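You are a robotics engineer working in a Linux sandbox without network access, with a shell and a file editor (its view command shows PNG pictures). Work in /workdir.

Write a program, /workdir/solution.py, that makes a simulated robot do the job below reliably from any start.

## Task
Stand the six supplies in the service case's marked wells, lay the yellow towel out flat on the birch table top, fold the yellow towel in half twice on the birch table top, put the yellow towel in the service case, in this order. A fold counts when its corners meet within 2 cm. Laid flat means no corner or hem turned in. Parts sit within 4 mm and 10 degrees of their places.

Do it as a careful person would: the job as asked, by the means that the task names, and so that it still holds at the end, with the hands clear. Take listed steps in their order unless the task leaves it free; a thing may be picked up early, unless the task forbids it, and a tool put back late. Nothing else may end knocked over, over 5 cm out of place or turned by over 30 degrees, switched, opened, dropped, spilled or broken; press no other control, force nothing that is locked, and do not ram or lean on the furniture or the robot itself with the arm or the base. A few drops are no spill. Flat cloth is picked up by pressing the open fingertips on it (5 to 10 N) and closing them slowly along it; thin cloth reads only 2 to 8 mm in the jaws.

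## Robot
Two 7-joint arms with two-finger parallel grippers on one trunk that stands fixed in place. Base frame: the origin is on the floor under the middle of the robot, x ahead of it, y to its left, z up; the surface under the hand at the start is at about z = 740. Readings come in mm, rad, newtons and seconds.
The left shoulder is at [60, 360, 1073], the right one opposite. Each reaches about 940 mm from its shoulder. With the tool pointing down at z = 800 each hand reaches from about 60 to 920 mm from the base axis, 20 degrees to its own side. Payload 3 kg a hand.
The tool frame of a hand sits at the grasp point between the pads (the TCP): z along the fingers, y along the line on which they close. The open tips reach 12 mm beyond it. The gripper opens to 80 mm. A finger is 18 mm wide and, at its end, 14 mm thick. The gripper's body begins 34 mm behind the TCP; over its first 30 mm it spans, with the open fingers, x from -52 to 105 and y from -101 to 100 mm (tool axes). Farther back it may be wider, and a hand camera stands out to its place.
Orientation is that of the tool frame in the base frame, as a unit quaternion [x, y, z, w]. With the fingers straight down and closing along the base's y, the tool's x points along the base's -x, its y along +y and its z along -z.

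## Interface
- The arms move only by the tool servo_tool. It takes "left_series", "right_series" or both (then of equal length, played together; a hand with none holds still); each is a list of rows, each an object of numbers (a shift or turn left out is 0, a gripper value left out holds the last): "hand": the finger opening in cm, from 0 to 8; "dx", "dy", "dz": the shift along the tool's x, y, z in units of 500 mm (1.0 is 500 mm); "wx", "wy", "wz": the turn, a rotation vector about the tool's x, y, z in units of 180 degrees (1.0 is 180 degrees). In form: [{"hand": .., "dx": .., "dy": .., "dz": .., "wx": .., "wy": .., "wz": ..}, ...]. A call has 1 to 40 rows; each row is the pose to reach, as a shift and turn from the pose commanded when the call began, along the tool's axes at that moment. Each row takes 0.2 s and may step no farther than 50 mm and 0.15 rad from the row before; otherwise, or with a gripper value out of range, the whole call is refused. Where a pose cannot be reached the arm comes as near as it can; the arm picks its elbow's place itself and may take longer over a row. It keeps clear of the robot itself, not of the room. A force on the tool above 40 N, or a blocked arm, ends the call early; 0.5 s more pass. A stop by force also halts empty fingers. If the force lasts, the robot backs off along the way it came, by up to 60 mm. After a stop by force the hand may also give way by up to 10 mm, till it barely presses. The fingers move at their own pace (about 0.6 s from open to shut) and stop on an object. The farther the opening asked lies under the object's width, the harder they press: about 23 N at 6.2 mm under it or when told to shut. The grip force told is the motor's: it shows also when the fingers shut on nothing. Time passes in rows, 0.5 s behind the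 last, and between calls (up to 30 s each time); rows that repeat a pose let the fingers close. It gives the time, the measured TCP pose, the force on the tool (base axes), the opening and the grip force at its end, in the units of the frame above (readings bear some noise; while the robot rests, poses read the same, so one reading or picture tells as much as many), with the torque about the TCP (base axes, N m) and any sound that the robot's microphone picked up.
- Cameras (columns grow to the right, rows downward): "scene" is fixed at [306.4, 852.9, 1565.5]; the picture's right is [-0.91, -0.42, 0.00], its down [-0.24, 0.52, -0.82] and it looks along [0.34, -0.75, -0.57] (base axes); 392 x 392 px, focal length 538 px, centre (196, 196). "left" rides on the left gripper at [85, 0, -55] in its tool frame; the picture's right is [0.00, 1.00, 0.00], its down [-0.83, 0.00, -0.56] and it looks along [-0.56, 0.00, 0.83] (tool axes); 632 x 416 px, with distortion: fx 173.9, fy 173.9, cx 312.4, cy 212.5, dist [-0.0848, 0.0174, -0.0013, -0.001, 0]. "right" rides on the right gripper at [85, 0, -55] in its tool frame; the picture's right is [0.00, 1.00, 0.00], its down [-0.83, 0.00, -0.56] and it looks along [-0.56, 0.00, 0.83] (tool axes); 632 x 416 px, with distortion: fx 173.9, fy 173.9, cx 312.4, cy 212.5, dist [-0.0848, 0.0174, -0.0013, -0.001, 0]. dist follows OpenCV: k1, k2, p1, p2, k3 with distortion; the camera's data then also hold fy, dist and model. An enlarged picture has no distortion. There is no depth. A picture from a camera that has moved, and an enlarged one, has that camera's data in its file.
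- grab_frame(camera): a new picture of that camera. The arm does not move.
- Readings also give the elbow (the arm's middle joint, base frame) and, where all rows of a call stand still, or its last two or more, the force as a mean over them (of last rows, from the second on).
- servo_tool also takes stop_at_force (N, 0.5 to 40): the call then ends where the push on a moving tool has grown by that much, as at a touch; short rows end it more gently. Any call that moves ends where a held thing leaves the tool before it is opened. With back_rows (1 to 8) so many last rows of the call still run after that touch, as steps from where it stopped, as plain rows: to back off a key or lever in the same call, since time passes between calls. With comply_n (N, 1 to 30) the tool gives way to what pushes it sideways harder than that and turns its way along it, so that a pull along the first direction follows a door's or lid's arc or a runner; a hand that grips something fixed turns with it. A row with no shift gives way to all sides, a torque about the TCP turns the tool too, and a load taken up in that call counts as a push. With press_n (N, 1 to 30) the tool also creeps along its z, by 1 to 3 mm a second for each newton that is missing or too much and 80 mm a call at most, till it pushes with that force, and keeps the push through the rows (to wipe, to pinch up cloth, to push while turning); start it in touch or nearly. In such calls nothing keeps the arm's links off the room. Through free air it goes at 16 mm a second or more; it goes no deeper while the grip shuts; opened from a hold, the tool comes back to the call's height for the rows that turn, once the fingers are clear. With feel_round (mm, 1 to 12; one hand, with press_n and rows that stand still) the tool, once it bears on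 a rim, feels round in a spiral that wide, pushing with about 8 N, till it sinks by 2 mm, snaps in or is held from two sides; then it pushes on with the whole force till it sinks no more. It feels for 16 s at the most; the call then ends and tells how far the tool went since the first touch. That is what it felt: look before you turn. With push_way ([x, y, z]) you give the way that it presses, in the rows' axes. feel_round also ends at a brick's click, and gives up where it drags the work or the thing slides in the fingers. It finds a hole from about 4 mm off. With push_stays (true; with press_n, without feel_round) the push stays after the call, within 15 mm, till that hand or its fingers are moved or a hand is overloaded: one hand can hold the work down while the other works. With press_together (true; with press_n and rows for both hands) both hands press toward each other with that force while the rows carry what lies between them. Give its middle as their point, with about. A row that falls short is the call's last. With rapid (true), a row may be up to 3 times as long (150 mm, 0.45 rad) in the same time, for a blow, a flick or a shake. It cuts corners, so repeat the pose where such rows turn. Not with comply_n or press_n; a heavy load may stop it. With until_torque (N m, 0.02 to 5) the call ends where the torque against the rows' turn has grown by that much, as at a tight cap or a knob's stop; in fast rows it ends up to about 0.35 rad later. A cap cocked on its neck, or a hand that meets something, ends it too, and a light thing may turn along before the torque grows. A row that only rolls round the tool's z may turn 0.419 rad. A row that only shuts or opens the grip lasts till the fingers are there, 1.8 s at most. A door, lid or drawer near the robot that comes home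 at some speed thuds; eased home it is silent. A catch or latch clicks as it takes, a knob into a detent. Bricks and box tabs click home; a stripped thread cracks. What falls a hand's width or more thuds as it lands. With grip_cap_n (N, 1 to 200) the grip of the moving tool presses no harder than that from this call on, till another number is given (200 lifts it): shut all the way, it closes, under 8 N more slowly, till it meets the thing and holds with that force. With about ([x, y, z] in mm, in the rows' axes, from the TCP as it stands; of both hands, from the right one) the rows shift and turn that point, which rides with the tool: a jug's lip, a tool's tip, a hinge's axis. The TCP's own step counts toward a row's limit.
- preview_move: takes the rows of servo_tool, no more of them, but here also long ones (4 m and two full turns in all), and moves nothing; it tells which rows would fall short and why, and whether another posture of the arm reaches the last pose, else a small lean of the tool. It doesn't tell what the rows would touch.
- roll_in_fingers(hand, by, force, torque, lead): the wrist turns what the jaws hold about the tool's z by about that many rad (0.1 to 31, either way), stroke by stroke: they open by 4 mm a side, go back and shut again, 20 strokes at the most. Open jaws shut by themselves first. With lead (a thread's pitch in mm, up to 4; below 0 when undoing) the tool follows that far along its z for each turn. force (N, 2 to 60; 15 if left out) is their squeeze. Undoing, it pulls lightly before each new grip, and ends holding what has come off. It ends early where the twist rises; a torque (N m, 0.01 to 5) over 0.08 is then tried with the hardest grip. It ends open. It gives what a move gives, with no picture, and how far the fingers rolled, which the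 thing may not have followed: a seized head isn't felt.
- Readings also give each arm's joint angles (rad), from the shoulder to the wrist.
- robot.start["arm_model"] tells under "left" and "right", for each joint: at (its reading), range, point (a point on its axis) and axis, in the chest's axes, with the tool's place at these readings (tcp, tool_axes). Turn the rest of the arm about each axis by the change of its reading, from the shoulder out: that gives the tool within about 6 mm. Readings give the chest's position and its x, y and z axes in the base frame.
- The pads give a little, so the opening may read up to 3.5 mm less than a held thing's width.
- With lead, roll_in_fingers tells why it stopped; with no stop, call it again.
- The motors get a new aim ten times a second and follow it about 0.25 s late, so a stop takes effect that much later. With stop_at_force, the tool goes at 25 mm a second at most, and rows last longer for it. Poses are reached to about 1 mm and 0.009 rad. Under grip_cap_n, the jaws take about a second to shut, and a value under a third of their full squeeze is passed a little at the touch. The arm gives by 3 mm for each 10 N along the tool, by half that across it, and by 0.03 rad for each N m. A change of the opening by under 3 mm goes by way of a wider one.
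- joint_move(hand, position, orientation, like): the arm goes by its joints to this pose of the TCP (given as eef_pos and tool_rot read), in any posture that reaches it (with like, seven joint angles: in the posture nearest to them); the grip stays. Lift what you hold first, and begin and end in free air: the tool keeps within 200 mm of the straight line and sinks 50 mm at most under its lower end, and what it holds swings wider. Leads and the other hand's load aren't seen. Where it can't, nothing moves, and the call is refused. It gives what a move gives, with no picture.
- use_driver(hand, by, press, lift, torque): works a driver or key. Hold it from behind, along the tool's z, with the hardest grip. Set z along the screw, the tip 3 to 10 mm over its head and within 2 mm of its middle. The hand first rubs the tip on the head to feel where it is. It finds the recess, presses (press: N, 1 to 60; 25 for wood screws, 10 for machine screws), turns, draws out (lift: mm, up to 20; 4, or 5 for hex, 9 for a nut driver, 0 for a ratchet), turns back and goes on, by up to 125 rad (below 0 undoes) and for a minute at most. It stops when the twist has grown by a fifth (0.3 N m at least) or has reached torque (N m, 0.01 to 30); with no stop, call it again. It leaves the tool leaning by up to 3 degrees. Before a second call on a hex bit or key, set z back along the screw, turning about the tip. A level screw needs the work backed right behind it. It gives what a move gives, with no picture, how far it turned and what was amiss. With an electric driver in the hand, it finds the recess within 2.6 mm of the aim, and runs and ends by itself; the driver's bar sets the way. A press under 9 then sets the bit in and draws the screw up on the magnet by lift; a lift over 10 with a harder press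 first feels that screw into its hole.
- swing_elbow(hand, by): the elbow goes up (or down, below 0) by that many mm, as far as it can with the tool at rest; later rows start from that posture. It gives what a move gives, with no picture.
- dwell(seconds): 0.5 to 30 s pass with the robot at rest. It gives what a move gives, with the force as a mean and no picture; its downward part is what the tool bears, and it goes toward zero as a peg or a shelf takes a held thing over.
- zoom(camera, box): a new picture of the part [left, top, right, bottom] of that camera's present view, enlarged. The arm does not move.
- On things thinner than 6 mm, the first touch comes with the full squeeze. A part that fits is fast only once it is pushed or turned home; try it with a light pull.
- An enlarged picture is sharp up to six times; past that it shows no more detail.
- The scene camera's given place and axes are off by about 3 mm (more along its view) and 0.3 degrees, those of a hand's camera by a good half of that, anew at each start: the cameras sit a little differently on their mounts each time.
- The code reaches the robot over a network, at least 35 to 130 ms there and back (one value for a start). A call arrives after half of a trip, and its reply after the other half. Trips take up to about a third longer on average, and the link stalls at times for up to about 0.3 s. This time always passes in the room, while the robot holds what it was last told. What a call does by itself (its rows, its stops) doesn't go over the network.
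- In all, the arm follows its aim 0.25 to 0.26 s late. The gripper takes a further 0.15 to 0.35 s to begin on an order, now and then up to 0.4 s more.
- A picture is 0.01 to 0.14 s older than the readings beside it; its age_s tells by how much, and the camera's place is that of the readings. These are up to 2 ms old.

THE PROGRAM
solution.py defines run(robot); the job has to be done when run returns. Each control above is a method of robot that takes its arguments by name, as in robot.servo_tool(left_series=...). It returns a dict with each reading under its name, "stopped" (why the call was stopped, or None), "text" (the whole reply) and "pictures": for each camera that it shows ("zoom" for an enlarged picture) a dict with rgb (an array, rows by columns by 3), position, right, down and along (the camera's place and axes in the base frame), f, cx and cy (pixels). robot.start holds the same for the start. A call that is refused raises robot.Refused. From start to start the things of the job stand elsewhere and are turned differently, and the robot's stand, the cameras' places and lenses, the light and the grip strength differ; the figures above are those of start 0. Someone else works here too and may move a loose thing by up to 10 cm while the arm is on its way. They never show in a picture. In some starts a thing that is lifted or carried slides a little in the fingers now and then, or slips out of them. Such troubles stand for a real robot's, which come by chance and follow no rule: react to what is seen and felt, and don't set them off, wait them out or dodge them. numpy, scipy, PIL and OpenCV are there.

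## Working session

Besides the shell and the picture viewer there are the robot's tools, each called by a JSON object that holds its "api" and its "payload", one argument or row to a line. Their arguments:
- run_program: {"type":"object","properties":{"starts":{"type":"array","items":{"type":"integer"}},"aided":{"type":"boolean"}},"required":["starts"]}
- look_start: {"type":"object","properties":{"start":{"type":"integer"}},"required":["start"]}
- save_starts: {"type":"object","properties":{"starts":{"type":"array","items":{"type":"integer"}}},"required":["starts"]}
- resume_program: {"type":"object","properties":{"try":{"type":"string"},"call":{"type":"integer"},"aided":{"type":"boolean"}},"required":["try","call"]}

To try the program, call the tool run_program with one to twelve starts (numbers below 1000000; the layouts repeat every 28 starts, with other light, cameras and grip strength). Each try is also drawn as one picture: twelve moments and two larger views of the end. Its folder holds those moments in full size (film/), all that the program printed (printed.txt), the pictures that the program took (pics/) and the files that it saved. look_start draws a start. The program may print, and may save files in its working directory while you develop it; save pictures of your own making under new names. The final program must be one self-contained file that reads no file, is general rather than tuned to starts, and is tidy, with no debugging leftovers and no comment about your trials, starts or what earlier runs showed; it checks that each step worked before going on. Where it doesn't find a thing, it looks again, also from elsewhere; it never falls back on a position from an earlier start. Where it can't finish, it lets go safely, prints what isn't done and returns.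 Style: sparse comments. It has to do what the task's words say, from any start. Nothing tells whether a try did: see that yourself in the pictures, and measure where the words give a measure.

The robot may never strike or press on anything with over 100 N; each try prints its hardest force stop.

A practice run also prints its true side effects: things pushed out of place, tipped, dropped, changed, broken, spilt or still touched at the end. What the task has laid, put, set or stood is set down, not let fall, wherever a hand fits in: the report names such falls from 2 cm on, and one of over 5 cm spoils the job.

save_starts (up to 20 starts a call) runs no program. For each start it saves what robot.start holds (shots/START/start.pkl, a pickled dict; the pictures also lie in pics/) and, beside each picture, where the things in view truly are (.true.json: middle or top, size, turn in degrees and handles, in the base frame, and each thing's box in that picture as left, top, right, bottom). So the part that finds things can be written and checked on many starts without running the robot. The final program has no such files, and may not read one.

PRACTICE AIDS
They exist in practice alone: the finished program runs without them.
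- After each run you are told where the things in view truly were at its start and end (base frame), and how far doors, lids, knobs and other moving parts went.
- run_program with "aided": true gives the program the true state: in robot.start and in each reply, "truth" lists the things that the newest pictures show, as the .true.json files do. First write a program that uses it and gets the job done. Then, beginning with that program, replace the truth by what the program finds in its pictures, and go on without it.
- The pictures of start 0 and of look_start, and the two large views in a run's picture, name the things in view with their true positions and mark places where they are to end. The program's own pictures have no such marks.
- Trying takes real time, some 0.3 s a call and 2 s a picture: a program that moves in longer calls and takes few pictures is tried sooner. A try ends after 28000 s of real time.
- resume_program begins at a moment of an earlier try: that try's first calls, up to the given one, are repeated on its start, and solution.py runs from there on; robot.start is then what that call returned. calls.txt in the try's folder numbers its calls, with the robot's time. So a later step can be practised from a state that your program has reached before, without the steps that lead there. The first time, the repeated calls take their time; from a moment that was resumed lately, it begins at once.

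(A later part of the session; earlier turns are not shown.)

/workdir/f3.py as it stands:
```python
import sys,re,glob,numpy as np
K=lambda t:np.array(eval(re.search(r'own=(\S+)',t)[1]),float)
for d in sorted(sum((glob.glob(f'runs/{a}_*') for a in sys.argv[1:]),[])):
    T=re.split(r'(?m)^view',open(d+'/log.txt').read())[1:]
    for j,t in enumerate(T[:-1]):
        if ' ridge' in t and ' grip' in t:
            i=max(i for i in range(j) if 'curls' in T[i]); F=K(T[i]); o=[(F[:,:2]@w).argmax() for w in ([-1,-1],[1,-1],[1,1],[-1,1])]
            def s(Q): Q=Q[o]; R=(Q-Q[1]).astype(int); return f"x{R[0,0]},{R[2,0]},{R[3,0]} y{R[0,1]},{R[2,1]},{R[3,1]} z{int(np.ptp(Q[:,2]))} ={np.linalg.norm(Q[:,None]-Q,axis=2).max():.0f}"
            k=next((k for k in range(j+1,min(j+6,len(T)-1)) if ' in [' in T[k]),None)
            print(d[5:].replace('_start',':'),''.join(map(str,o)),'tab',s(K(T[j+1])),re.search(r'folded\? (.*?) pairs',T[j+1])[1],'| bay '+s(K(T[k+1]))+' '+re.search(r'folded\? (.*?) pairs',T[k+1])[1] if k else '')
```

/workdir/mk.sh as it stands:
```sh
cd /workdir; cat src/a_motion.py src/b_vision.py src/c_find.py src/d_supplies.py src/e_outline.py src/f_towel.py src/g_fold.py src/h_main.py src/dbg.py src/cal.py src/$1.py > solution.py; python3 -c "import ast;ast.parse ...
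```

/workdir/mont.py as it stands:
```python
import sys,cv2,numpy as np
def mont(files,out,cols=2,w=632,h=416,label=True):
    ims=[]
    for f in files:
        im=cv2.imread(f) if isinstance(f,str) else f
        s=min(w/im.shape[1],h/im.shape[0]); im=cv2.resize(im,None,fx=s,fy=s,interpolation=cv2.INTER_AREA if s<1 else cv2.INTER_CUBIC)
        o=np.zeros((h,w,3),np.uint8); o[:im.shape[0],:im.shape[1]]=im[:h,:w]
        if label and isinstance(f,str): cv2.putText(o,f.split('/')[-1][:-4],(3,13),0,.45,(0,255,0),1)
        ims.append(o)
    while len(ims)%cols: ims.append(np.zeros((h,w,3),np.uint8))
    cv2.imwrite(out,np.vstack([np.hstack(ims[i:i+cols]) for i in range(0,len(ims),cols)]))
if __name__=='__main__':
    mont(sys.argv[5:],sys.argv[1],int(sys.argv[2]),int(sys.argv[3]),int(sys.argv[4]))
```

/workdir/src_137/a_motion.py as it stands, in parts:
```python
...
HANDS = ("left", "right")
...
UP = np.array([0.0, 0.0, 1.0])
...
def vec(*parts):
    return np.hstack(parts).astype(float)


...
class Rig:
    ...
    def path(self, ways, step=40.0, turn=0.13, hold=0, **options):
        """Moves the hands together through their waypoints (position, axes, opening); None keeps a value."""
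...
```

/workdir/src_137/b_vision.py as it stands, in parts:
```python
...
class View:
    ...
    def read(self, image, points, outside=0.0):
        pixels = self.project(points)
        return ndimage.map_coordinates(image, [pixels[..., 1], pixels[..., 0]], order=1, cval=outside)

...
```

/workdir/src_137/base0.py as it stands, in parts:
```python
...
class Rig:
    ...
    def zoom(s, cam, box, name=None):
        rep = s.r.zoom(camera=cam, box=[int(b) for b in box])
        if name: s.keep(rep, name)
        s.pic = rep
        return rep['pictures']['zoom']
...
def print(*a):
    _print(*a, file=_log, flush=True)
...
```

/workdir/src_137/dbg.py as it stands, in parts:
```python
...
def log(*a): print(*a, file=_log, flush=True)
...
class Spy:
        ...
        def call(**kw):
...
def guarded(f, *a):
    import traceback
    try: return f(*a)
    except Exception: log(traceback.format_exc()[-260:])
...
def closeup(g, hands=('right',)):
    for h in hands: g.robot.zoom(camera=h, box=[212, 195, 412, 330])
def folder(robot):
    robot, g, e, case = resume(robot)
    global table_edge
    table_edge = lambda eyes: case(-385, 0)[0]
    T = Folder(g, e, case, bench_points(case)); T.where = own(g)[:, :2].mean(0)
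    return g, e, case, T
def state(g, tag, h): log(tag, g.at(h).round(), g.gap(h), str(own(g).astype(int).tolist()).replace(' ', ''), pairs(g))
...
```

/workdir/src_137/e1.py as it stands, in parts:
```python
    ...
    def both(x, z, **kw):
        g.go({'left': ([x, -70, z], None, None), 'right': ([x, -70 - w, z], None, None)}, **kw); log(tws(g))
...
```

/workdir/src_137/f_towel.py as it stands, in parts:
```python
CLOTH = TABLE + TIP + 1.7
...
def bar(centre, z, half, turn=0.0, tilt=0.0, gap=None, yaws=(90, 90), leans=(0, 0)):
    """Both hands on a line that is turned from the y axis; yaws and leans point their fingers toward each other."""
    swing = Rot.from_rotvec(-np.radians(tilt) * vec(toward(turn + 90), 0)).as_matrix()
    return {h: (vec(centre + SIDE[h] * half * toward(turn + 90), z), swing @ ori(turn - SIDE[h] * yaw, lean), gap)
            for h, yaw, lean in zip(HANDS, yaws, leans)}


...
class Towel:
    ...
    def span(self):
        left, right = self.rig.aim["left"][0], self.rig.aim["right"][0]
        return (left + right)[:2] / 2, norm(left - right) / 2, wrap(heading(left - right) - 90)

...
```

```bash
cd /workdir && python3 f3.py 129 130 136 2>&1 | cut -c1-150; grep folded runs/12[78]_start7/log.txt; cat cal.py; grep -n "view\[" runs/130_start*/log.txt | grep "area=0.2[56]" | cut -c1-70 | head -20; python3 - <<'E'
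import glob,re
for d in sorted(glob.glob('runs/13[06]_*')):
    L=open(d+'/log.txt').read()
    T=re.split(r'(?m)^view',L)[1:]
    for j,t in enumerate(T[:-1]):
        if ' ridge' in t and ' grip' in t: print(d,T[j+1][:18], re.search(r'grip (\[.*?\])',t)[1])
E
```

```text
129:0 1230 tab x9,-3,0 y2,-1,-1 z6 =13 [162.1 163.5] 0.964 | bay x3,-2,3 y2,0,0 z7 =7 [165.1 166. ] 0.949
129:13 1032 tab x14,0,0 y1,2,0 z3 =14 [162.4 163.3] 0.955 | bay x4,1,7 y0,5,3 z5 =8 [164.8 167.5] 0.949
129:15 0123 tab x5,-4,-1 y1,-4,-4 z6 =11 [161.7 162.8] 0.965 | bay x6,-3,13 y-3,-4,-9 z7 =17 [165.4 168.7] 0.899
129:17 3012 tab x44,-2,43 y-78,6,-86 z2 =102 [187.  205.7] 0.766 
129:4 1230 tab x17,-1,1 y-4,-2,-3 z6 =18 [159.  162.5] 0.955 | bay x7,-3,0 y-5,-2,-3 z6 =11 [165.5 167.5] 0.942
130:30 2103 tab x9,2,18 y0,-4,-2 z17 =23 [162.5 164.8] 0.948 
130:33 1032 tab x6,1,7 y7,-1,0 z8 =11 [161.6 166.5] 0.944 | bay x0,0,9 y1,-1,-7 z9 =13 [164.7 166.2] 0.962
130:34 2301 tab x6,-4,-2 y0,-1,2 z3 =10 [161.5 163.3] 0.964 
130:39 0123 tab x5,0,-1 y2,1,3 z8 =10 [162.3 162.8] 0.964 | bay x2,1,4 y0,0,-1 z7 =7 [161.9 163.1] 0.936
130:42 2301 tab x28,-5,-3 y88,7,8 z2 =92 [161.8 164.5] 0.945 
136:29 2103 tab x3,-4,0 y2,1,3 z8 =10 [161.5 161.9] 0.967 | bay x6,-2,10 y-1,3,4 z9 =13 [161.4 165.9] 0.92
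136:31 1230 tab x10,-3,-5 y1,-1,-2 z6 =16 [161.7 165. ] 0.958 | bay x2,-1,2 y-2,-1,-2 z5 =6 [163.1 165.5] 0.938
136:36 1032 tab x8,-4,-3 y3,1,0 z6 =13 [162.  162.9] 0.972 | bay x2,-1,7 y2,3,5 z7 =10 [163.4 164.5] 0.957
136:40 1230 tab x29,-3,-5 y-6,1,13 z9 =40 [164.1 170.3] 0.934 
136:43 3210 tab x8,-4,-2 y-1,1,1 z4 =12 [161.6 164.4] 0.959 | bay x3,-1,3 y0,2,1 z5 =5 [165.4 166.5] 0.95
136:44 1032 tab x13,0,0 y0,1,-1 z6 =14 [161.7 164.5] 0.956 | bay x2,0,3 y-1,1,-2 z7 =7 [165.1 165.8] 0.953
136:45 3210 tab x15,-5,-6 y1,3,4 z8 =23 [162.1 162.3] 0.965 | bay x3,-3,5 y-1,7,19 z10 =22 [163.  166.7] 0.951
136:62 2103 tab x2,-21,-17 y0,5,15 z4 =24 [160.8 165.5] 0.942 | bay x-3,-18,-6 y-1,15,23 z10 =25 [172.3 177.3] 0.856
136:62 1032 tab x18,0,-2 y-7,5,3 z5 =23 [165.  167.8] 0.919 
136:63 2103 tab x7,-1,-1 y-2,-3,1 z11 =14 [162.3 162.9] 0.97 | bay x2,-1,3 y-1,-2,-1 z12 =12 [163.5 165.3] 0.946
136:70 1230 tab x14,-1,1 y-5,-3,-6 z9 =17 [161.1 163.6] 0.968 | bay x11,2,12 y-8,1,1 z9 =15 [167.5 172.5] 0.911
runs/127_start7/log.txt: folded? [159.2 320.3] 0.969 pairs=[7,5,315,316,319,312]
runs/127_start7/log.txt: folded? [158.7 319.3] 0.971 pairs=[7,6,313,313,317,309]
runs/127_start7/log.txt: folded? [157.2 322.8] 0.981 pairs=[6,5,316,315,319,312]
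runs/127_start7/log.txt:    done = T.quarter(o); T.release(24); T.folded(T.overview(), 159, 12, .93)
runs/128_start7/log.txt: folded? [159.1 320.3] 0.969 pairs=[7,5,315,316,319,312]
runs/128_start7/log.txt: folded? [158.7 318.9] 0.972 pairs=[7,5,311,312,315,308]
runs/128_start7/log.txt: folded? [161.1 161.3] 0.96 pairs=[11,13,2,19,12,15]
import glob,re,pickle
out={}
for f in sorted(glob.glob('runs/*/log.txt')):
    L=[l for l in open(f) if l.startswith('calib')]
    n=f.split('start')[1].split('/')[0]
    if len(L)>=2 and int(f[5:8])>40 and glob.glob(f'shots/{n}/start.pkl'):
        p=pickle.load(open(f'shots/{n}/start.pkl','rb'))['pictures']['scene']
        out[tuple(round(float(a)) for a in p['position'])]=[[float(x) for x in re.findall(r'-?\d+\.\d*',l)] for l in L[:2]]
open('src/cal.py','w').write(f'CAL = {out}\n'); print(len(out))
runs/130_start30/log.txt:132:view[377] t=897.1 area=0.259 own=[[305,-3
runs/130_start30/log.txt:134:view[380] t=898.7 area=0.260 own=[[305,-3
runs/130_start30/log.txt:137:view[393] t=915.0 area=0.261 own=[[331,-7
runs/130_start33/log.txt:65:view[193] t=416.9 area=0.259 own=[[297,-29
runs/130_start33/log.txt:67:view[196] t=418.5 area=0.259 own=[[297,-29
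runs/130_start33/log.txt:70:view[209] t=435.4 area=0.260 own=[[316,-73
runs/130_start33/log.txt:75:view[228] t=479.4 area=0.269 own=[[525,50,
runs/130_start33/log.txt:78:view[232] t=488.1 area=0.269 own=[[525,50,
runs/130_start34/log.txt:139:view[387] t=926.7 area=0.260 own=[[289,-2
runs/130_start34/log.txt:141:view[390] t=928.5 area=0.260 own=[[289,-2
runs/130_start34/log.txt:144:view[402] t=944.5 area=0.261 own=[[323,-7
runs/130_start35/log.txt:86:view[269] t=633.6 area=0.269 own=[[405,274
runs/130_start35/log.txt:109:view[335] t=815.4 area=0.262 own=[[367,-2
runs/130_start39/log.txt:62:view[181] t=384.9 area=0.260 own=[[300,-27
runs/130_start39/log.txt:64:view[184] t=386.6 area=0.261 own=[[300,-27
runs/130_start39/log.txt:67:view[197] t=403.9 area=0.261 own=[[331,-71
runs/130_start39/log.txt:72:view[220] t=451.4 area=0.252 own=[[563,10,
runs/130_start39/log.txt:75:view[223] t=453.2 area=0.252 own=[[563,10,
runs/130_start39/log.txt:81:view[251] t=516.9 area=0.253 own=[[550,23,
runs/130_start42/log.txt:80:view[225] t=486.6 area=0.257 own=[[297,-29
runs/130_start30 [377] t=897.1 area [7.3, 6.6]
runs/130_start33 [193] t=416.9 area [5.1, 2.6]
runs/130_start34 [387] t=926.7 area [3.8, 7.4]
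runs/130_start39 [181] t=384.9 area [4.4, 7.7]
runs/130_start42 [225] t=486.6 area [3.9, 2.8]
runs/136_start29 [391] t=795.5 area [4.2, 3.2]
runs/136_start31 [415] t=733.6 area [3.6, 4.6]
runs/136_start36 [378] t=729.0 area [3.8, 4.7]
runs/136_start40 [399] t=798.4 area [3.8, 3.4]
runs/136_start43 [375] t=737.0 area [3.9, 7.9]
runs/136_start44 [310] t=574.4 area [5.6, 7.8]
runs/136_start45 [360] t=710.9 area [4.2, 3.2]
runs/136_start62 [411] t=740.4 area [3.3, 2.8]
runs/136_start62 [678] t=1283.9 are [2.1, 7.7]
runs/136_start63 [576] t=1129.1 are [7.0, 5.4]
runs/136_start70 [409] t=694.8 area [7.2, 3.1]
```

```bash
cd /workdir
cat > src/e40.py <<'E'
def run(robot):
    g, e, case, T = folder(robot); T.edge = 236.
    centre, half, turn = T.span(); leans = (8, 2); y = 45; end = 200
    def pose(x, z, tilt=0, gap=None): return bar(vec(T.edge + x, y), CLOTH + z, half, 0, tilt, gap, leans=leans)
    def st(tag): state(g, tag, 'right')
    def go():
        st('lifted')
        T.both(bar(vec(T.edge + 160, centre[1]), CLOTH + 190, half, leans=leans), pose(160, 190), pose(-40, 180, -28), step=25, turn=0.1, hold=5)
        st('front')
        T.both(pose(-40, 78, -28), pose(84, 36, -15), pose(end, 6), step=12)
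        st('down'); closeup(g)
        g.go({h: (None, None, 24) for h in HANDS}, hold=1)
        st('open'); closeup(g)
        g.go({h: (g.aim[h][0] + 50 * UP, None, None) for h in HANDS}, step=20)
        st('up'); closeup(g)
    guarded(go)
E
sh mk.sh e40
```

```text
(no output)
```

{"api": "resume_program", "payload": {
  "try": "138_start37",
  "call": 338,
  "aided": true
}}

```text
start 37: the program ran to its end; ended at 657 s after 11 calls; force stops 1, the hardest at 40 N; side effects: none; picture: runs/139_start37/film.png
truly, at the start (base frame, mm): air duster can middle [810.0, -147.0, 789.0], turned 158.0 degrees; screen cleaner bottle middle [790.0, -53.0, 781.0], turned 132.0 degrees; foam swab tube middle [765.0, 201.0, 782.0], turned -67.0 degrees; thermal paste jar middle [778.0, 102.0, 763.0], turned 69.0 degrees; fan oil bottle middle [825.0, 153.0, 773.0], turned 11.0 degrees; solder coil tube middle [761.0, 10.0, 776.0], turned 28.0 degrees; yellow towel middle [636.0, -295.0, 765.0], its own corners [[723.0, -263.0, 755.0], [701.0, -318.0, 741.0], [591.0, -381.0, 764.0], [580.0, -182.0, 743.0]], 19% lying open; birch table top top [661.0, -35.0, 740.0], turned 90.0 degrees; service case top [621.0, -3.0, 747.0], turned 90.0 degrees; amplifier knob middle [571.0, 255.0, 749.0], turned -65.0 degrees; amplifier knob middle [627.0, 255.0, 749.0], turned -110.0 degrees; fuse cap middle [683.0, 255.0, 753.0], turned -90.0 degrees; tube shield middle [739.0, 255.0, 771.0], turned -90.0 degrees; amplifier knob middle [571.0, 315.0, 749.0], turned -130.0 degrees; amplifier knob middle [627.0, 315.0, 749.0], turned -30.0 degrees; service case middle [621.0, 40.0, 756.0], turned -90.0 degrees
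truly, at the end (base frame, mm): air duster can middle [684.0, 159.0, 796.0], turned 177.0 degrees; screen cleaner bottle middle [624.0, 161.0, 788.0], turned 151.0 degrees; foam swab tube middle [686.0, 115.0, 789.0], turned -47.0 degrees; thermal paste jar middle [563.0, 119.0, 770.0], turned 42.0 degrees; fan oil bottle middle [564.0, 160.0, 780.0], turned -2.0 degrees; solder coil tube middle [624.0, 116.0, 783.0], turned 38.0 degrees; yellow towel middle [372.0, 45.0, 745.0], its own corners [[298.0, -33.0, 747.0], [327.0, -33.0, 741.0], [294.0, -29.0, 741.0], [293.0, -29.0, 743.0]], 24% lying open; birch table top top [661.0, -35.0, 740.0], turned 90.0 degrees; service case top [621.0, -3.0, 747.0], turned 90.0 degrees; service case middle [621.0, 40.0, 756.0], turned -90.0 degrees; amplifier knob middle [571.0, 255.0, 749.0], turned -65.0 degrees; amplifier knob middle [627.0, 255.0, 749.0], turned -110.0 degrees; amplifier knob middle [571.0, 315.0, 749.0], turned -130.0 degrees; amplifier knob middle [627.0, 315.0, 749.0], turned -30.0 degrees; fuse cap middle [683.0, 255.0, 753.0], turned -90.0 degrees; amplifier knob middle [683.0, 315.0, 749.0], turned -80.0 degrees
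```

```bash
cd /workdir; cat runs/139*/log.txt; cat zl.sh; sh zl.sh 3 >/dev/null
```

```text
no calibration (336, -31, 1706)
edge 236.0 246.0
lifted [305.  41. 943.] 3.2 [[270,61,811],[297,15,823],[295,31,788],[293,40,786]] pairs=[55,9,39,40,45,45]
front [196. -19. 935.] 3.2 [[165,-46,811],[219,-32,807],[193,-32,781],[178,-31,781]] pairs=[56,15,37,36,43,49]
down [434. -18. 760.] 3.2 [[298,-33,747],[327,-33,741],[294,-29,741],[293,-29,743]] pairs=[30,2,33,8,8,34]
open [434. -18. 760.] 24.5 [[298,-33,747],[327,-33,741],[294,-29,741],[293,-29,743]] pairs=[30,2,33,8,8,34]
up [435. -18. 810.] 24.5 [[298,-33,747],[327,-33,741],[294,-29,741],[293,-29,743]] pairs=[30,2,33,8,8,34]
# log of the last run + montage of its last $1 zoom pictures
cd /workdir; date; d=runs/$(ls runs | tail -1); grep -v "calib\|changed by as much" $d/log.txt | sed 's/hand out of reach, approached as far as the arm can//' | cut -c1-${W:-170}
[ -n "$1" ] && python3 mont.py v/a.png ${2:-3} ${3:-400} ${4:-264} $(ls $d/pics/*_zoom.png | tail -$1)
```

```bash
cd /workdir && cat > src/e40.py <<'E'
def run(robot):
    g, e, case, T = folder(robot); T.edge = 236.
    centre, half, turn = T.span(); leans = (8, 2); y = 45; end = 200
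    def pose(x, z, tilt=0, gap=None): return bar(vec(T.edge + x, y), CLOTH + z, half, 0, tilt, gap, leans=leans)
    def st(tag): state(g, tag, 'right'); g.robot.zoom(camera='right', box=[212, 150, 412, 320])
    def go():
        st('lifted'); g.robot.zoom(camera='left', box=[212, 150, 412, 320])
        T.both(bar(vec(T.edge + 160, centre[1]), CLOTH + 190, half, leans=leans), pose(160, 190), pose(-40, 180, -28), step=25, turn=0.1, hold=5)
        st('front')
        T.both(pose(-40, 78, -28), pose(84, 36, -15), step=12)
        st('mid')
        T.both(pose(142, 21, -7), step=12)
        st('mid2')
        T.both(pose(end, 6), step=12)
        st('down')
    guarded(go)
E
sh mk.sh e40
```

```text
(no output)
```

{"api": "resume_program", "payload": {
  "try": "138_start37",
  "call": 338,
  "aided": true
}}

```text
start 37: the program ran to its end; ended at 656 s after 14 calls; force stops 0; side effects: call towel is still touched; picture: runs/140_start37/film.png
truly, at the start (base frame, mm): air duster can middle [810.0, -147.0, 789.0], turned 158.0 degrees; screen cleaner bottle middle [790.0, -53.0, 781.0], turned 132.0 degrees; foam swab tube middle [765.0, 201.0, 782.0], turned -67.0 degrees; thermal paste jar middle [778.0, 102.0, 763.0], turned 69.0 degrees; fan oil bottle middle [825.0, 153.0, 773.0], turned 11.0 degrees; solder coil tube middle [761.0, 10.0, 776.0], turned 28.0 degrees; yellow towel middle [636.0, -295.0, 765.0], its own corners [[723.0, -263.0, 755.0], [701.0, -318.0, 741.0], [591.0, -381.0, 764.0], [580.0, -182.0, 743.0]], 19% lying open; birch table top top [661.0, -35.0, 740.0], turned 90.0 degrees; service case top [621.0, -3.0, 747.0], turned 90.0 degrees; amplifier knob middle [571.0, 255.0, 749.0], turned -65.0 degrees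; amplifier knob middle [627.0, 255.0, 749.0], turned -110.0 degrees; fuse cap middle [683.0, 255.0, 753.0], turned -90.0 degrees; tube shield middle [739.0, 255.0, 771.0], turned -90.0 degrees; amplifier knob middle [571.0, 315.0, 749.0], turned -130.0 degrees; amplifier knob middle [627.0, 315.0, 749.0], turned -30.0 degrees; service case middle [621.0, 40.0, 756.0], turned -90.0 degrees
truly, at the end (base frame, mm): air duster can middle [684.0, 159.0, 796.0], turned 177.0 degrees; screen cleaner bottle middle [624.0, 161.0, 788.0], turned 151.0 degrees; foam swab tube middle [686.0, 115.0, 789.0], turned -47.0 degrees; thermal paste jar middle [563.0, 119.0, 770.0], turned 42.0 degrees; fan oil bottle middle [564.0, 160.0, 780.0], turned -2.0 degrees; solder coil tube middle [624.0, 116.0, 783.0], turned 38.0 degrees; yellow towel middle [372.0, 45.0, 746.0], its own corners [[300.0, -34.0, 748.0], [328.0, -34.0, 741.0], [295.0, -30.0, 741.0], [295.0, -30.0, 743.0]], 23% lying open; birch table top top [661.0, -35.0, 740.0], turned 90.0 degrees; service case top [621.0, -3.0, 747.0], turned 90.0 degrees; service case middle [621.0, 40.0, 756.0], turned -90.0 degrees; amplifier knob middle [571.0, 255.0, 749.0], turned -65.0 degrees; amplifier knob middle [627.0, 255.0, 749.0], turned -110.0 degrees; amplifier knob middle [571.0, 315.0, 749.0], turned -130.0 degrees; amplifier knob middle [627.0, 315.0, 749.0], turned -30.0 degrees; fuse cap middle [683.0, 255.0, 753.0], turned -90.0 degrees; amplifier knob middle [683.0, 315.0, 749.0], turned -80.0 degrees
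```

```bash
cd /workdir && sh zl.sh 6 3 440 374
```

```text
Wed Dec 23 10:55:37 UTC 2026
edge 236.0 246.0
lifted [305.  41. 943.] 3.2 [[270,61,811],[297,15,823],[295,31,788],[293,40,786]] pairs=[55,9,39,40,45,45]
front [196. -19. 935.] 3.2 [[163,-44,811],[220,-32,808],[194,-32,781],[178,-31,781]] pairs=[58,16,37,36,45,50]
mid [319. -18. 790.] 3.2 [[203,-31,710],[222,-33,726],[218,-28,697],[206,-27,699]] pairs=[25,12,30,12,20,32]
mid2 [376. -17. 775.] 3.2 [[243,-27,748],[271,-29,741],[238,-23,741],[238,-22,743]] pairs=[29,2,34,9,9,34]
down [436. -18. 760.] 3.2 [[300,-34,748],[328,-34,741],[295,-30,741],[295,-30,743]] pairs=[29,2,33,8,9,33]
```

View /workdir/v/a.png

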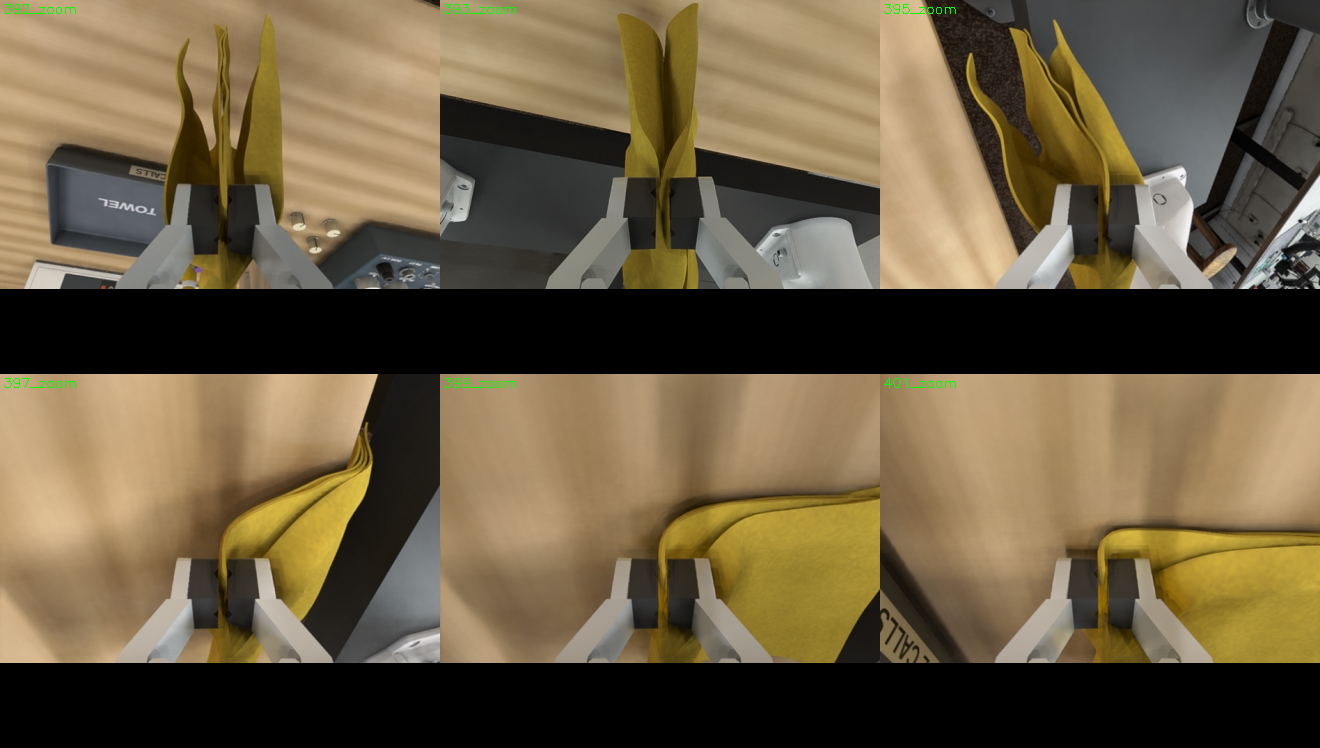

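```bash
cd /workdir && cat > pz.py <<'E'
# pz.py run:start:call... : the last five zooms before the comb that ended in the view at that call
import sys,re,glob,os
fs=[]
for a in sys.argv[1:]:
    r,s,c=a.split(':'); d=f'runs/{r}_start{s}'
    z=sorted(glob.glob(d+'/pics/*_zoom.png'),key=lambda f:int(os.path.basename(f).split('_')[0]))
    n=[int(l.split()[0]) for l in open(d+'/calls.txt') if 'zoom' in l]
    q=[f for f,k in zip(z,n) if k<=int(c)-7]
    fs+=q[-6:]
os.system('python3 mont.py v/a.png 6 250 170 '+' '.join(fs))
E
python3 pz.py 138:37:347 138:56:432 138:69:442 138:64:511 138:60:423 138:40:423 138:58:345
```

```text
(no output)
```

View /workdir/v/a.png

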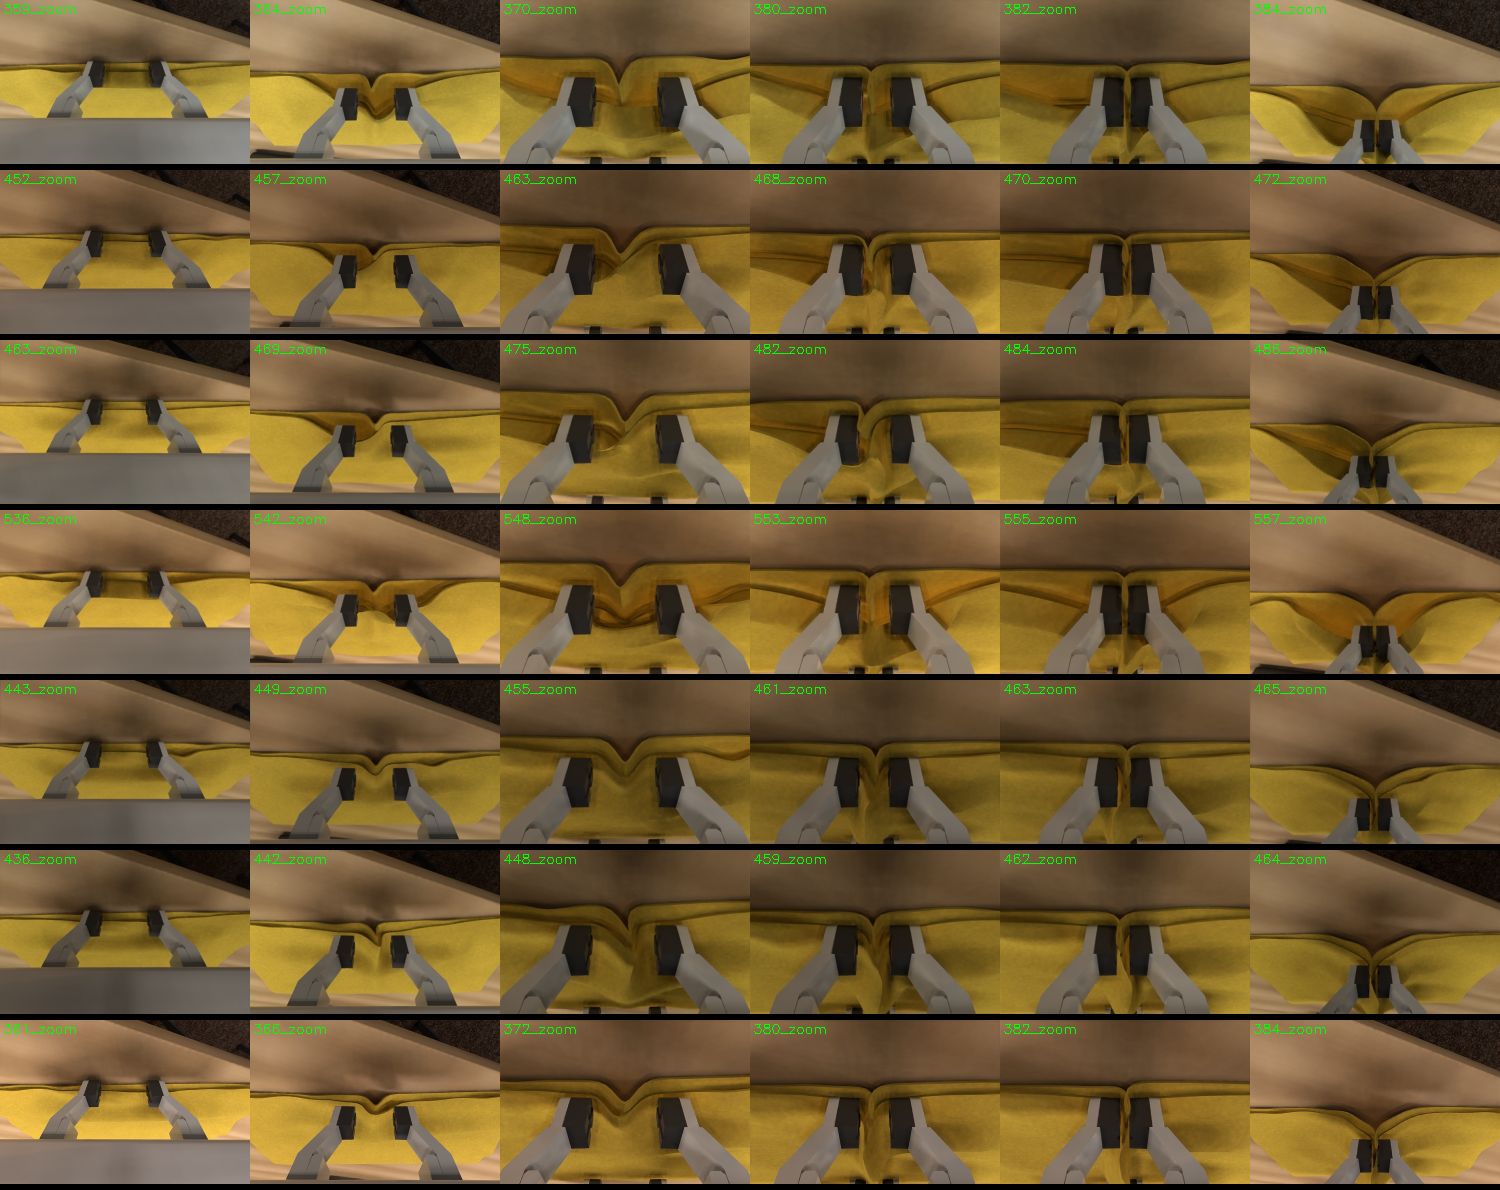

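```bash
cd /workdir && cat src/b_vision.py lp.py ed.py build.py
```

```text
LENS = np.array([85.0, 0.0, -55.0])
LENS_AXES = np.array([[0.0, 1.0, 0.0], [-0.826, 0.0, -0.563], [-0.563, 0.0, 0.826]])
WOOD_TINT = np.array([0.2, 0.34])
PADS_SEEN = np.array([0.4, 29.5, 105.65])


def ramp(value, low, high):
    return np.clip((value - low) / (high - low), 0, 1)


def grid(centre, half, step):
    """Points of a square raster; the first index runs along x."""
    ticks = np.arange(-half, half + step / 2, step)
    return np.stack(np.meshgrid(ticks, ticks, indexing="ij"), -1) + centre[:2]


def lifted(xy, z):
    return np.concatenate([xy, np.full(np.shape(xy)[:-1] + (1,), float(z))], -1)


def tint_of(rgb):
    level = np.log(rgb.astype(np.float32) + 4)
    return level[..., :2] - level[..., 1:]


class View:
    """An undistorted picture with its camera."""

    def __init__(self, picture, offset, cast):
        self.rgb = np.asarray(picture["rgb"])
        self.axes = np.array([picture["right"], picture["down"], picture["along"]], float)
        self.origin = picture["position"] + offset @ self.axes
        self.f, self.middle = picture["f"], vec(picture["cx"], picture["cy"]) - 0.5
        self.tint = tint_of(cv2.GaussianBlur(self.rgb, (0, 0), 0.8)) - np.float32(cast)

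    def project(self, points):
        q = (points - self.origin) @ self.axes.T
        return self.middle + self.f * q[..., :2] / np.maximum(q[..., 2:], 1)

    def on_plane(self, pixels, z):
        ray = lifted((np.asarray(pixels, float) - self.middle) / self.f, 1) @ self.axes
        return self.origin + ray * (z - self.origin[2]) / ray[..., 2:]

    def read(self, image, points, outside=0.0):
        pixels = self.project(points)
        return ndimage.map_coordinates(image, [pixels[..., 1], pixels[..., 0]], order=1, cval=outside)

    def likeness(self, tint, pale=False):
        """How far each pixel has this colour; yellow and orange must match more closely, being near the wood's."""
        along, across = self.tint @ unit(tint), self.tint @ unit([-tint[1], tint[0]])
        stray = np.degrees(np.abs(np.arctan2(across, along)))
        width, least = (12, 0.35 if pale else 0.55) if min(tint) > 0.18 else (25, 0.37)
        return ramp(along / norm(tint), least - 0.15, least + 0.15) * ramp(stray, width + 4, width - 4)

    def bare(self):
        """Pixels that show the bare birch."""
        red = self.rgb[..., 0]
        wood = (norm(self.tint - WOOD_TINT) < 0.18) | ((red > 248) & (abs(self.tint[..., 1] - 0.3) < 0.18))
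        return np.float32(wood & (red > 0.4 * np.percentile(red, 85)))


def blobs(mask, count, least=25):
    """The pixels (column, row) of the largest patches."""
    _, labels, stats, _ = cv2.connectedComponentsWithStats(np.uint8(mask))
    largest = 1 + np.argsort(-stats[1:, 4])[:count]
    return [np.argwhere(labels == k)[:, ::-1] for k in largest if stats[k, 4] >= least]


class Eyes:
    def __init__(self, rig):
        self.rig = rig
        self.offset = {h: np.zeros(3) for h in HANDS}
        self.cast = {h: np.zeros(2) for h in HANDS}

    def snap(self, hand, low, high):
        """An enlarged picture between two corners, given as slopes from the optical axis."""
        lens = self.rig.robot.start["pictures"][hand]
        size = vec(np.shape(lens["rgb"])[1::-1])
        low, high = (vec(lens["cx"], lens["cy"]) + lens["f"] * vec(corner) for corner in (low, high))
        low = np.clip(low, 0, size - 40)
        box = vec(low, np.clip(high, low + 40, size))
        reply = self.rig.robot.zoom(camera=hand, box=[int(b) for b in box])
        return View(reply["pictures"]["zoom"], self.offset[hand], self.cast[hand])

    def look(self, hand, point, radius):
        p, r = self.rig.pose(hand)
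        q = LENS_AXES @ (r.T @ (point - p) - LENS)
        slope, half = np.arctan2(q[:2], q[2]), np.arctan2(radius, np.hypot(q[:2], q[2]))
        return self.snap(hand, *np.tan(np.clip([slope - half, slope + half], -1.2, 1.2)))

    def look_from(self, hand, eye, yaw, point, radius, alone=True):
        """Brings the camera to eye, or as near as it reaches, with the point in view above the fingers."""
        for _ in range(30):
            to = point - eye
            r = ori(yaw, np.clip(np.degrees(np.arctan2(to[:2] @ toward(yaw), -to[2])) - 20, -35, 25))
            if stretch(hand, eye - r @ LENS, r) < 690:
                break
            eye = eye + vec(15 * unit(SHOULDER[hand][:2] - eye[:2]), 0)
        if alone:
            self.rig.park(OTHER[hand])
        self.rig.travel(hand, eye - r @ LENS, r, 80)
        return self.look(hand, point, radius)

    def calibrate(self, hand):
        """Over bare table: the colour cast from the wood, the camera's seat from the open fingertips."""
        view = self.snap(hand, (-0.55, -0.2), (0.55, 0.5))
        u, v = np.meshgrid(np.arange(0.28, 0.5, 0.0005), np.arange(0.18, 0.4, 0.0005))
        inner, top = [], []
        for side in (-1, 1):
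            red = view.read(np.float32(view.rgb[..., 0]), view.origin + 100 * np.dstack([side * u, v, u * 0 + 1]) @ view.axes)
            dark, light = np.percentile(red, [5, 70])
            parts, _ = ndimage.label(red < (dark + light) / 2)
            pad = parts == np.bincount(parts[parts > 0], minlength=2).argmax()
            if light < 1.6 * dark or pad[0].any() or pad[:, 0].any():
                return False
            inner.append(u[0, np.argmax(pad.sum(0) > 30)])
            top.append(v[np.argmax(pad.sum(1) > 50), 0])
        depth = self.rig.gap(hand) / sum(inner)
        offset = PADS_SEEN - depth * vec((inner[1] - inner[0]) / 2, np.mean(top), 1)
        cast = np.median(view.tint[:len(view.tint) // 2].reshape(-1, 2), 0) - WOOD_TINT
        log('calib', hand, offset.round(2), cast.round(2))
        if norm(offset) > 15 or norm(cast) > 0.25:
            return False
        self.offset[hand], self.cast[hand] = offset, self.cast[hand] + cast
        return True


import json,cv2,numpy as np
def load(f):
    f=f.rsplit('.',1)[0] if f.endswith(('.png','.json')) else f
    c=json.load(open(f+'.json')); c['rgb']=cv2.imread(f+'.png')[...,::-1].copy(); return c
def project(c,P):
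    Q=(np.asarray(P,float)-c['position'])@np.array([c['right'],c['down'],c['along']]).T
    x,y=Q[...,0]/Q[...,2],Q[...,1]/Q[...,2]
    if c.get('dist') is not None:
        k1,k2,p1,p2,k3=c['dist']; r=x*x+y*y; k=1+r*(k1+r*(k2+r*k3))
        x,y=x*k+2*p1*x*y+p2*(r+2*x*x),y*k+p1*(r+2*y*y)+2*p2*x*y
    return np.stack([x*c['f']+c['cx'],y*c.get('fy',c['f'])+c['cy']],-1)
def sub(path, a, b):
    path = 'src/' + path + '.py'; s = open(path).read(); assert s.count(a) == 1, (path, a, s.count(a)); open(path, 'w').write(s.replace(a, b))
def cut(path, a, b, new):
    path = 'src/' + path + '.py'; s = open(path).read(); i = s.index(a); j = s.index(b, i) if b else len(s); open(path, 'w').write(s[:i] + new + s[j:])
import re, ast, builtins, sys
parts = 'a_motion b_vision c_find d_supplies e_outline f_towel g_fold h_main'.split()
DBG = ('log(', 'note(', 'rel(', 'closeup(', 'inhand(', 'state(', 'if job: log(', 'for h in hands: log(')
out = []
for p in parts:
    lines = [l for l in open(f'src/{p}.py').read().strip('\n').split('\n') if not l.strip().startswith(DBG)]
    out.append('\n'.join(lines))
s = '\n\n\n'.join(out) + '\n'
tree = ast.parse(s)
names = {n.id for n in ast.walk(tree) if isinstance(n, ast.Name) and isinstance(n.ctx, ast.Load)}
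known = set(dir(builtins)) | {n.id for n in ast.walk(tree) if isinstance(n, ast.Name) and isinstance(n.ctx, ast.Store)}
known |= {n.name for n in ast.walk(tree) if isinstance(n, (ast.FunctionDef, ast.ClassDef))} | {n.arg for n in ast.walk(tree) if isinstance(n, ast.arg)}
known |= {a.asname or a.name for n in ast.walk(tree) if isinstance(n, (ast.Import, ast.ImportFrom)) for a in n.names}
print('undefined', names - known)
used = names | {n.attr for n in ast.walk(tree) if isinstance(n, ast.Attribute)}
print('unused defs', [n.name for n in ast.walk(tree) if isinstance(n, ast.FunctionDef) and n.name not in used and not n.name.startswith('__') and n.name != 'run'])
for f in ast.walk(tree):
    if isinstance(f, ast.FunctionDef):
        st = {n.id for n in ast.walk(f) if isinstance(n, ast.Name) and isinstance(n.ctx, ast.Store)}
        ld = {n.id for n in ast.walk(f) if isinstance(n, ast.Name) and isinstance(n.ctx, ast.Load)}
        if st - ld - {'_'}: print('unused in', f.name, st - ld - {'_'})
for i, l in enumerate(s.split('\n'), 1):
    if re.search(r'truth|robot\.err|robot\.all|open\(|\boff\(|\brel\(', l): print('LEFT', i, l)
    if len(l) > 130: print('long', i, len(l))
open(sys.argv[1] if len(sys.argv) > 1 else 'solution.py', 'w').write(s)
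print(s.count('\n'), 'lines')
```

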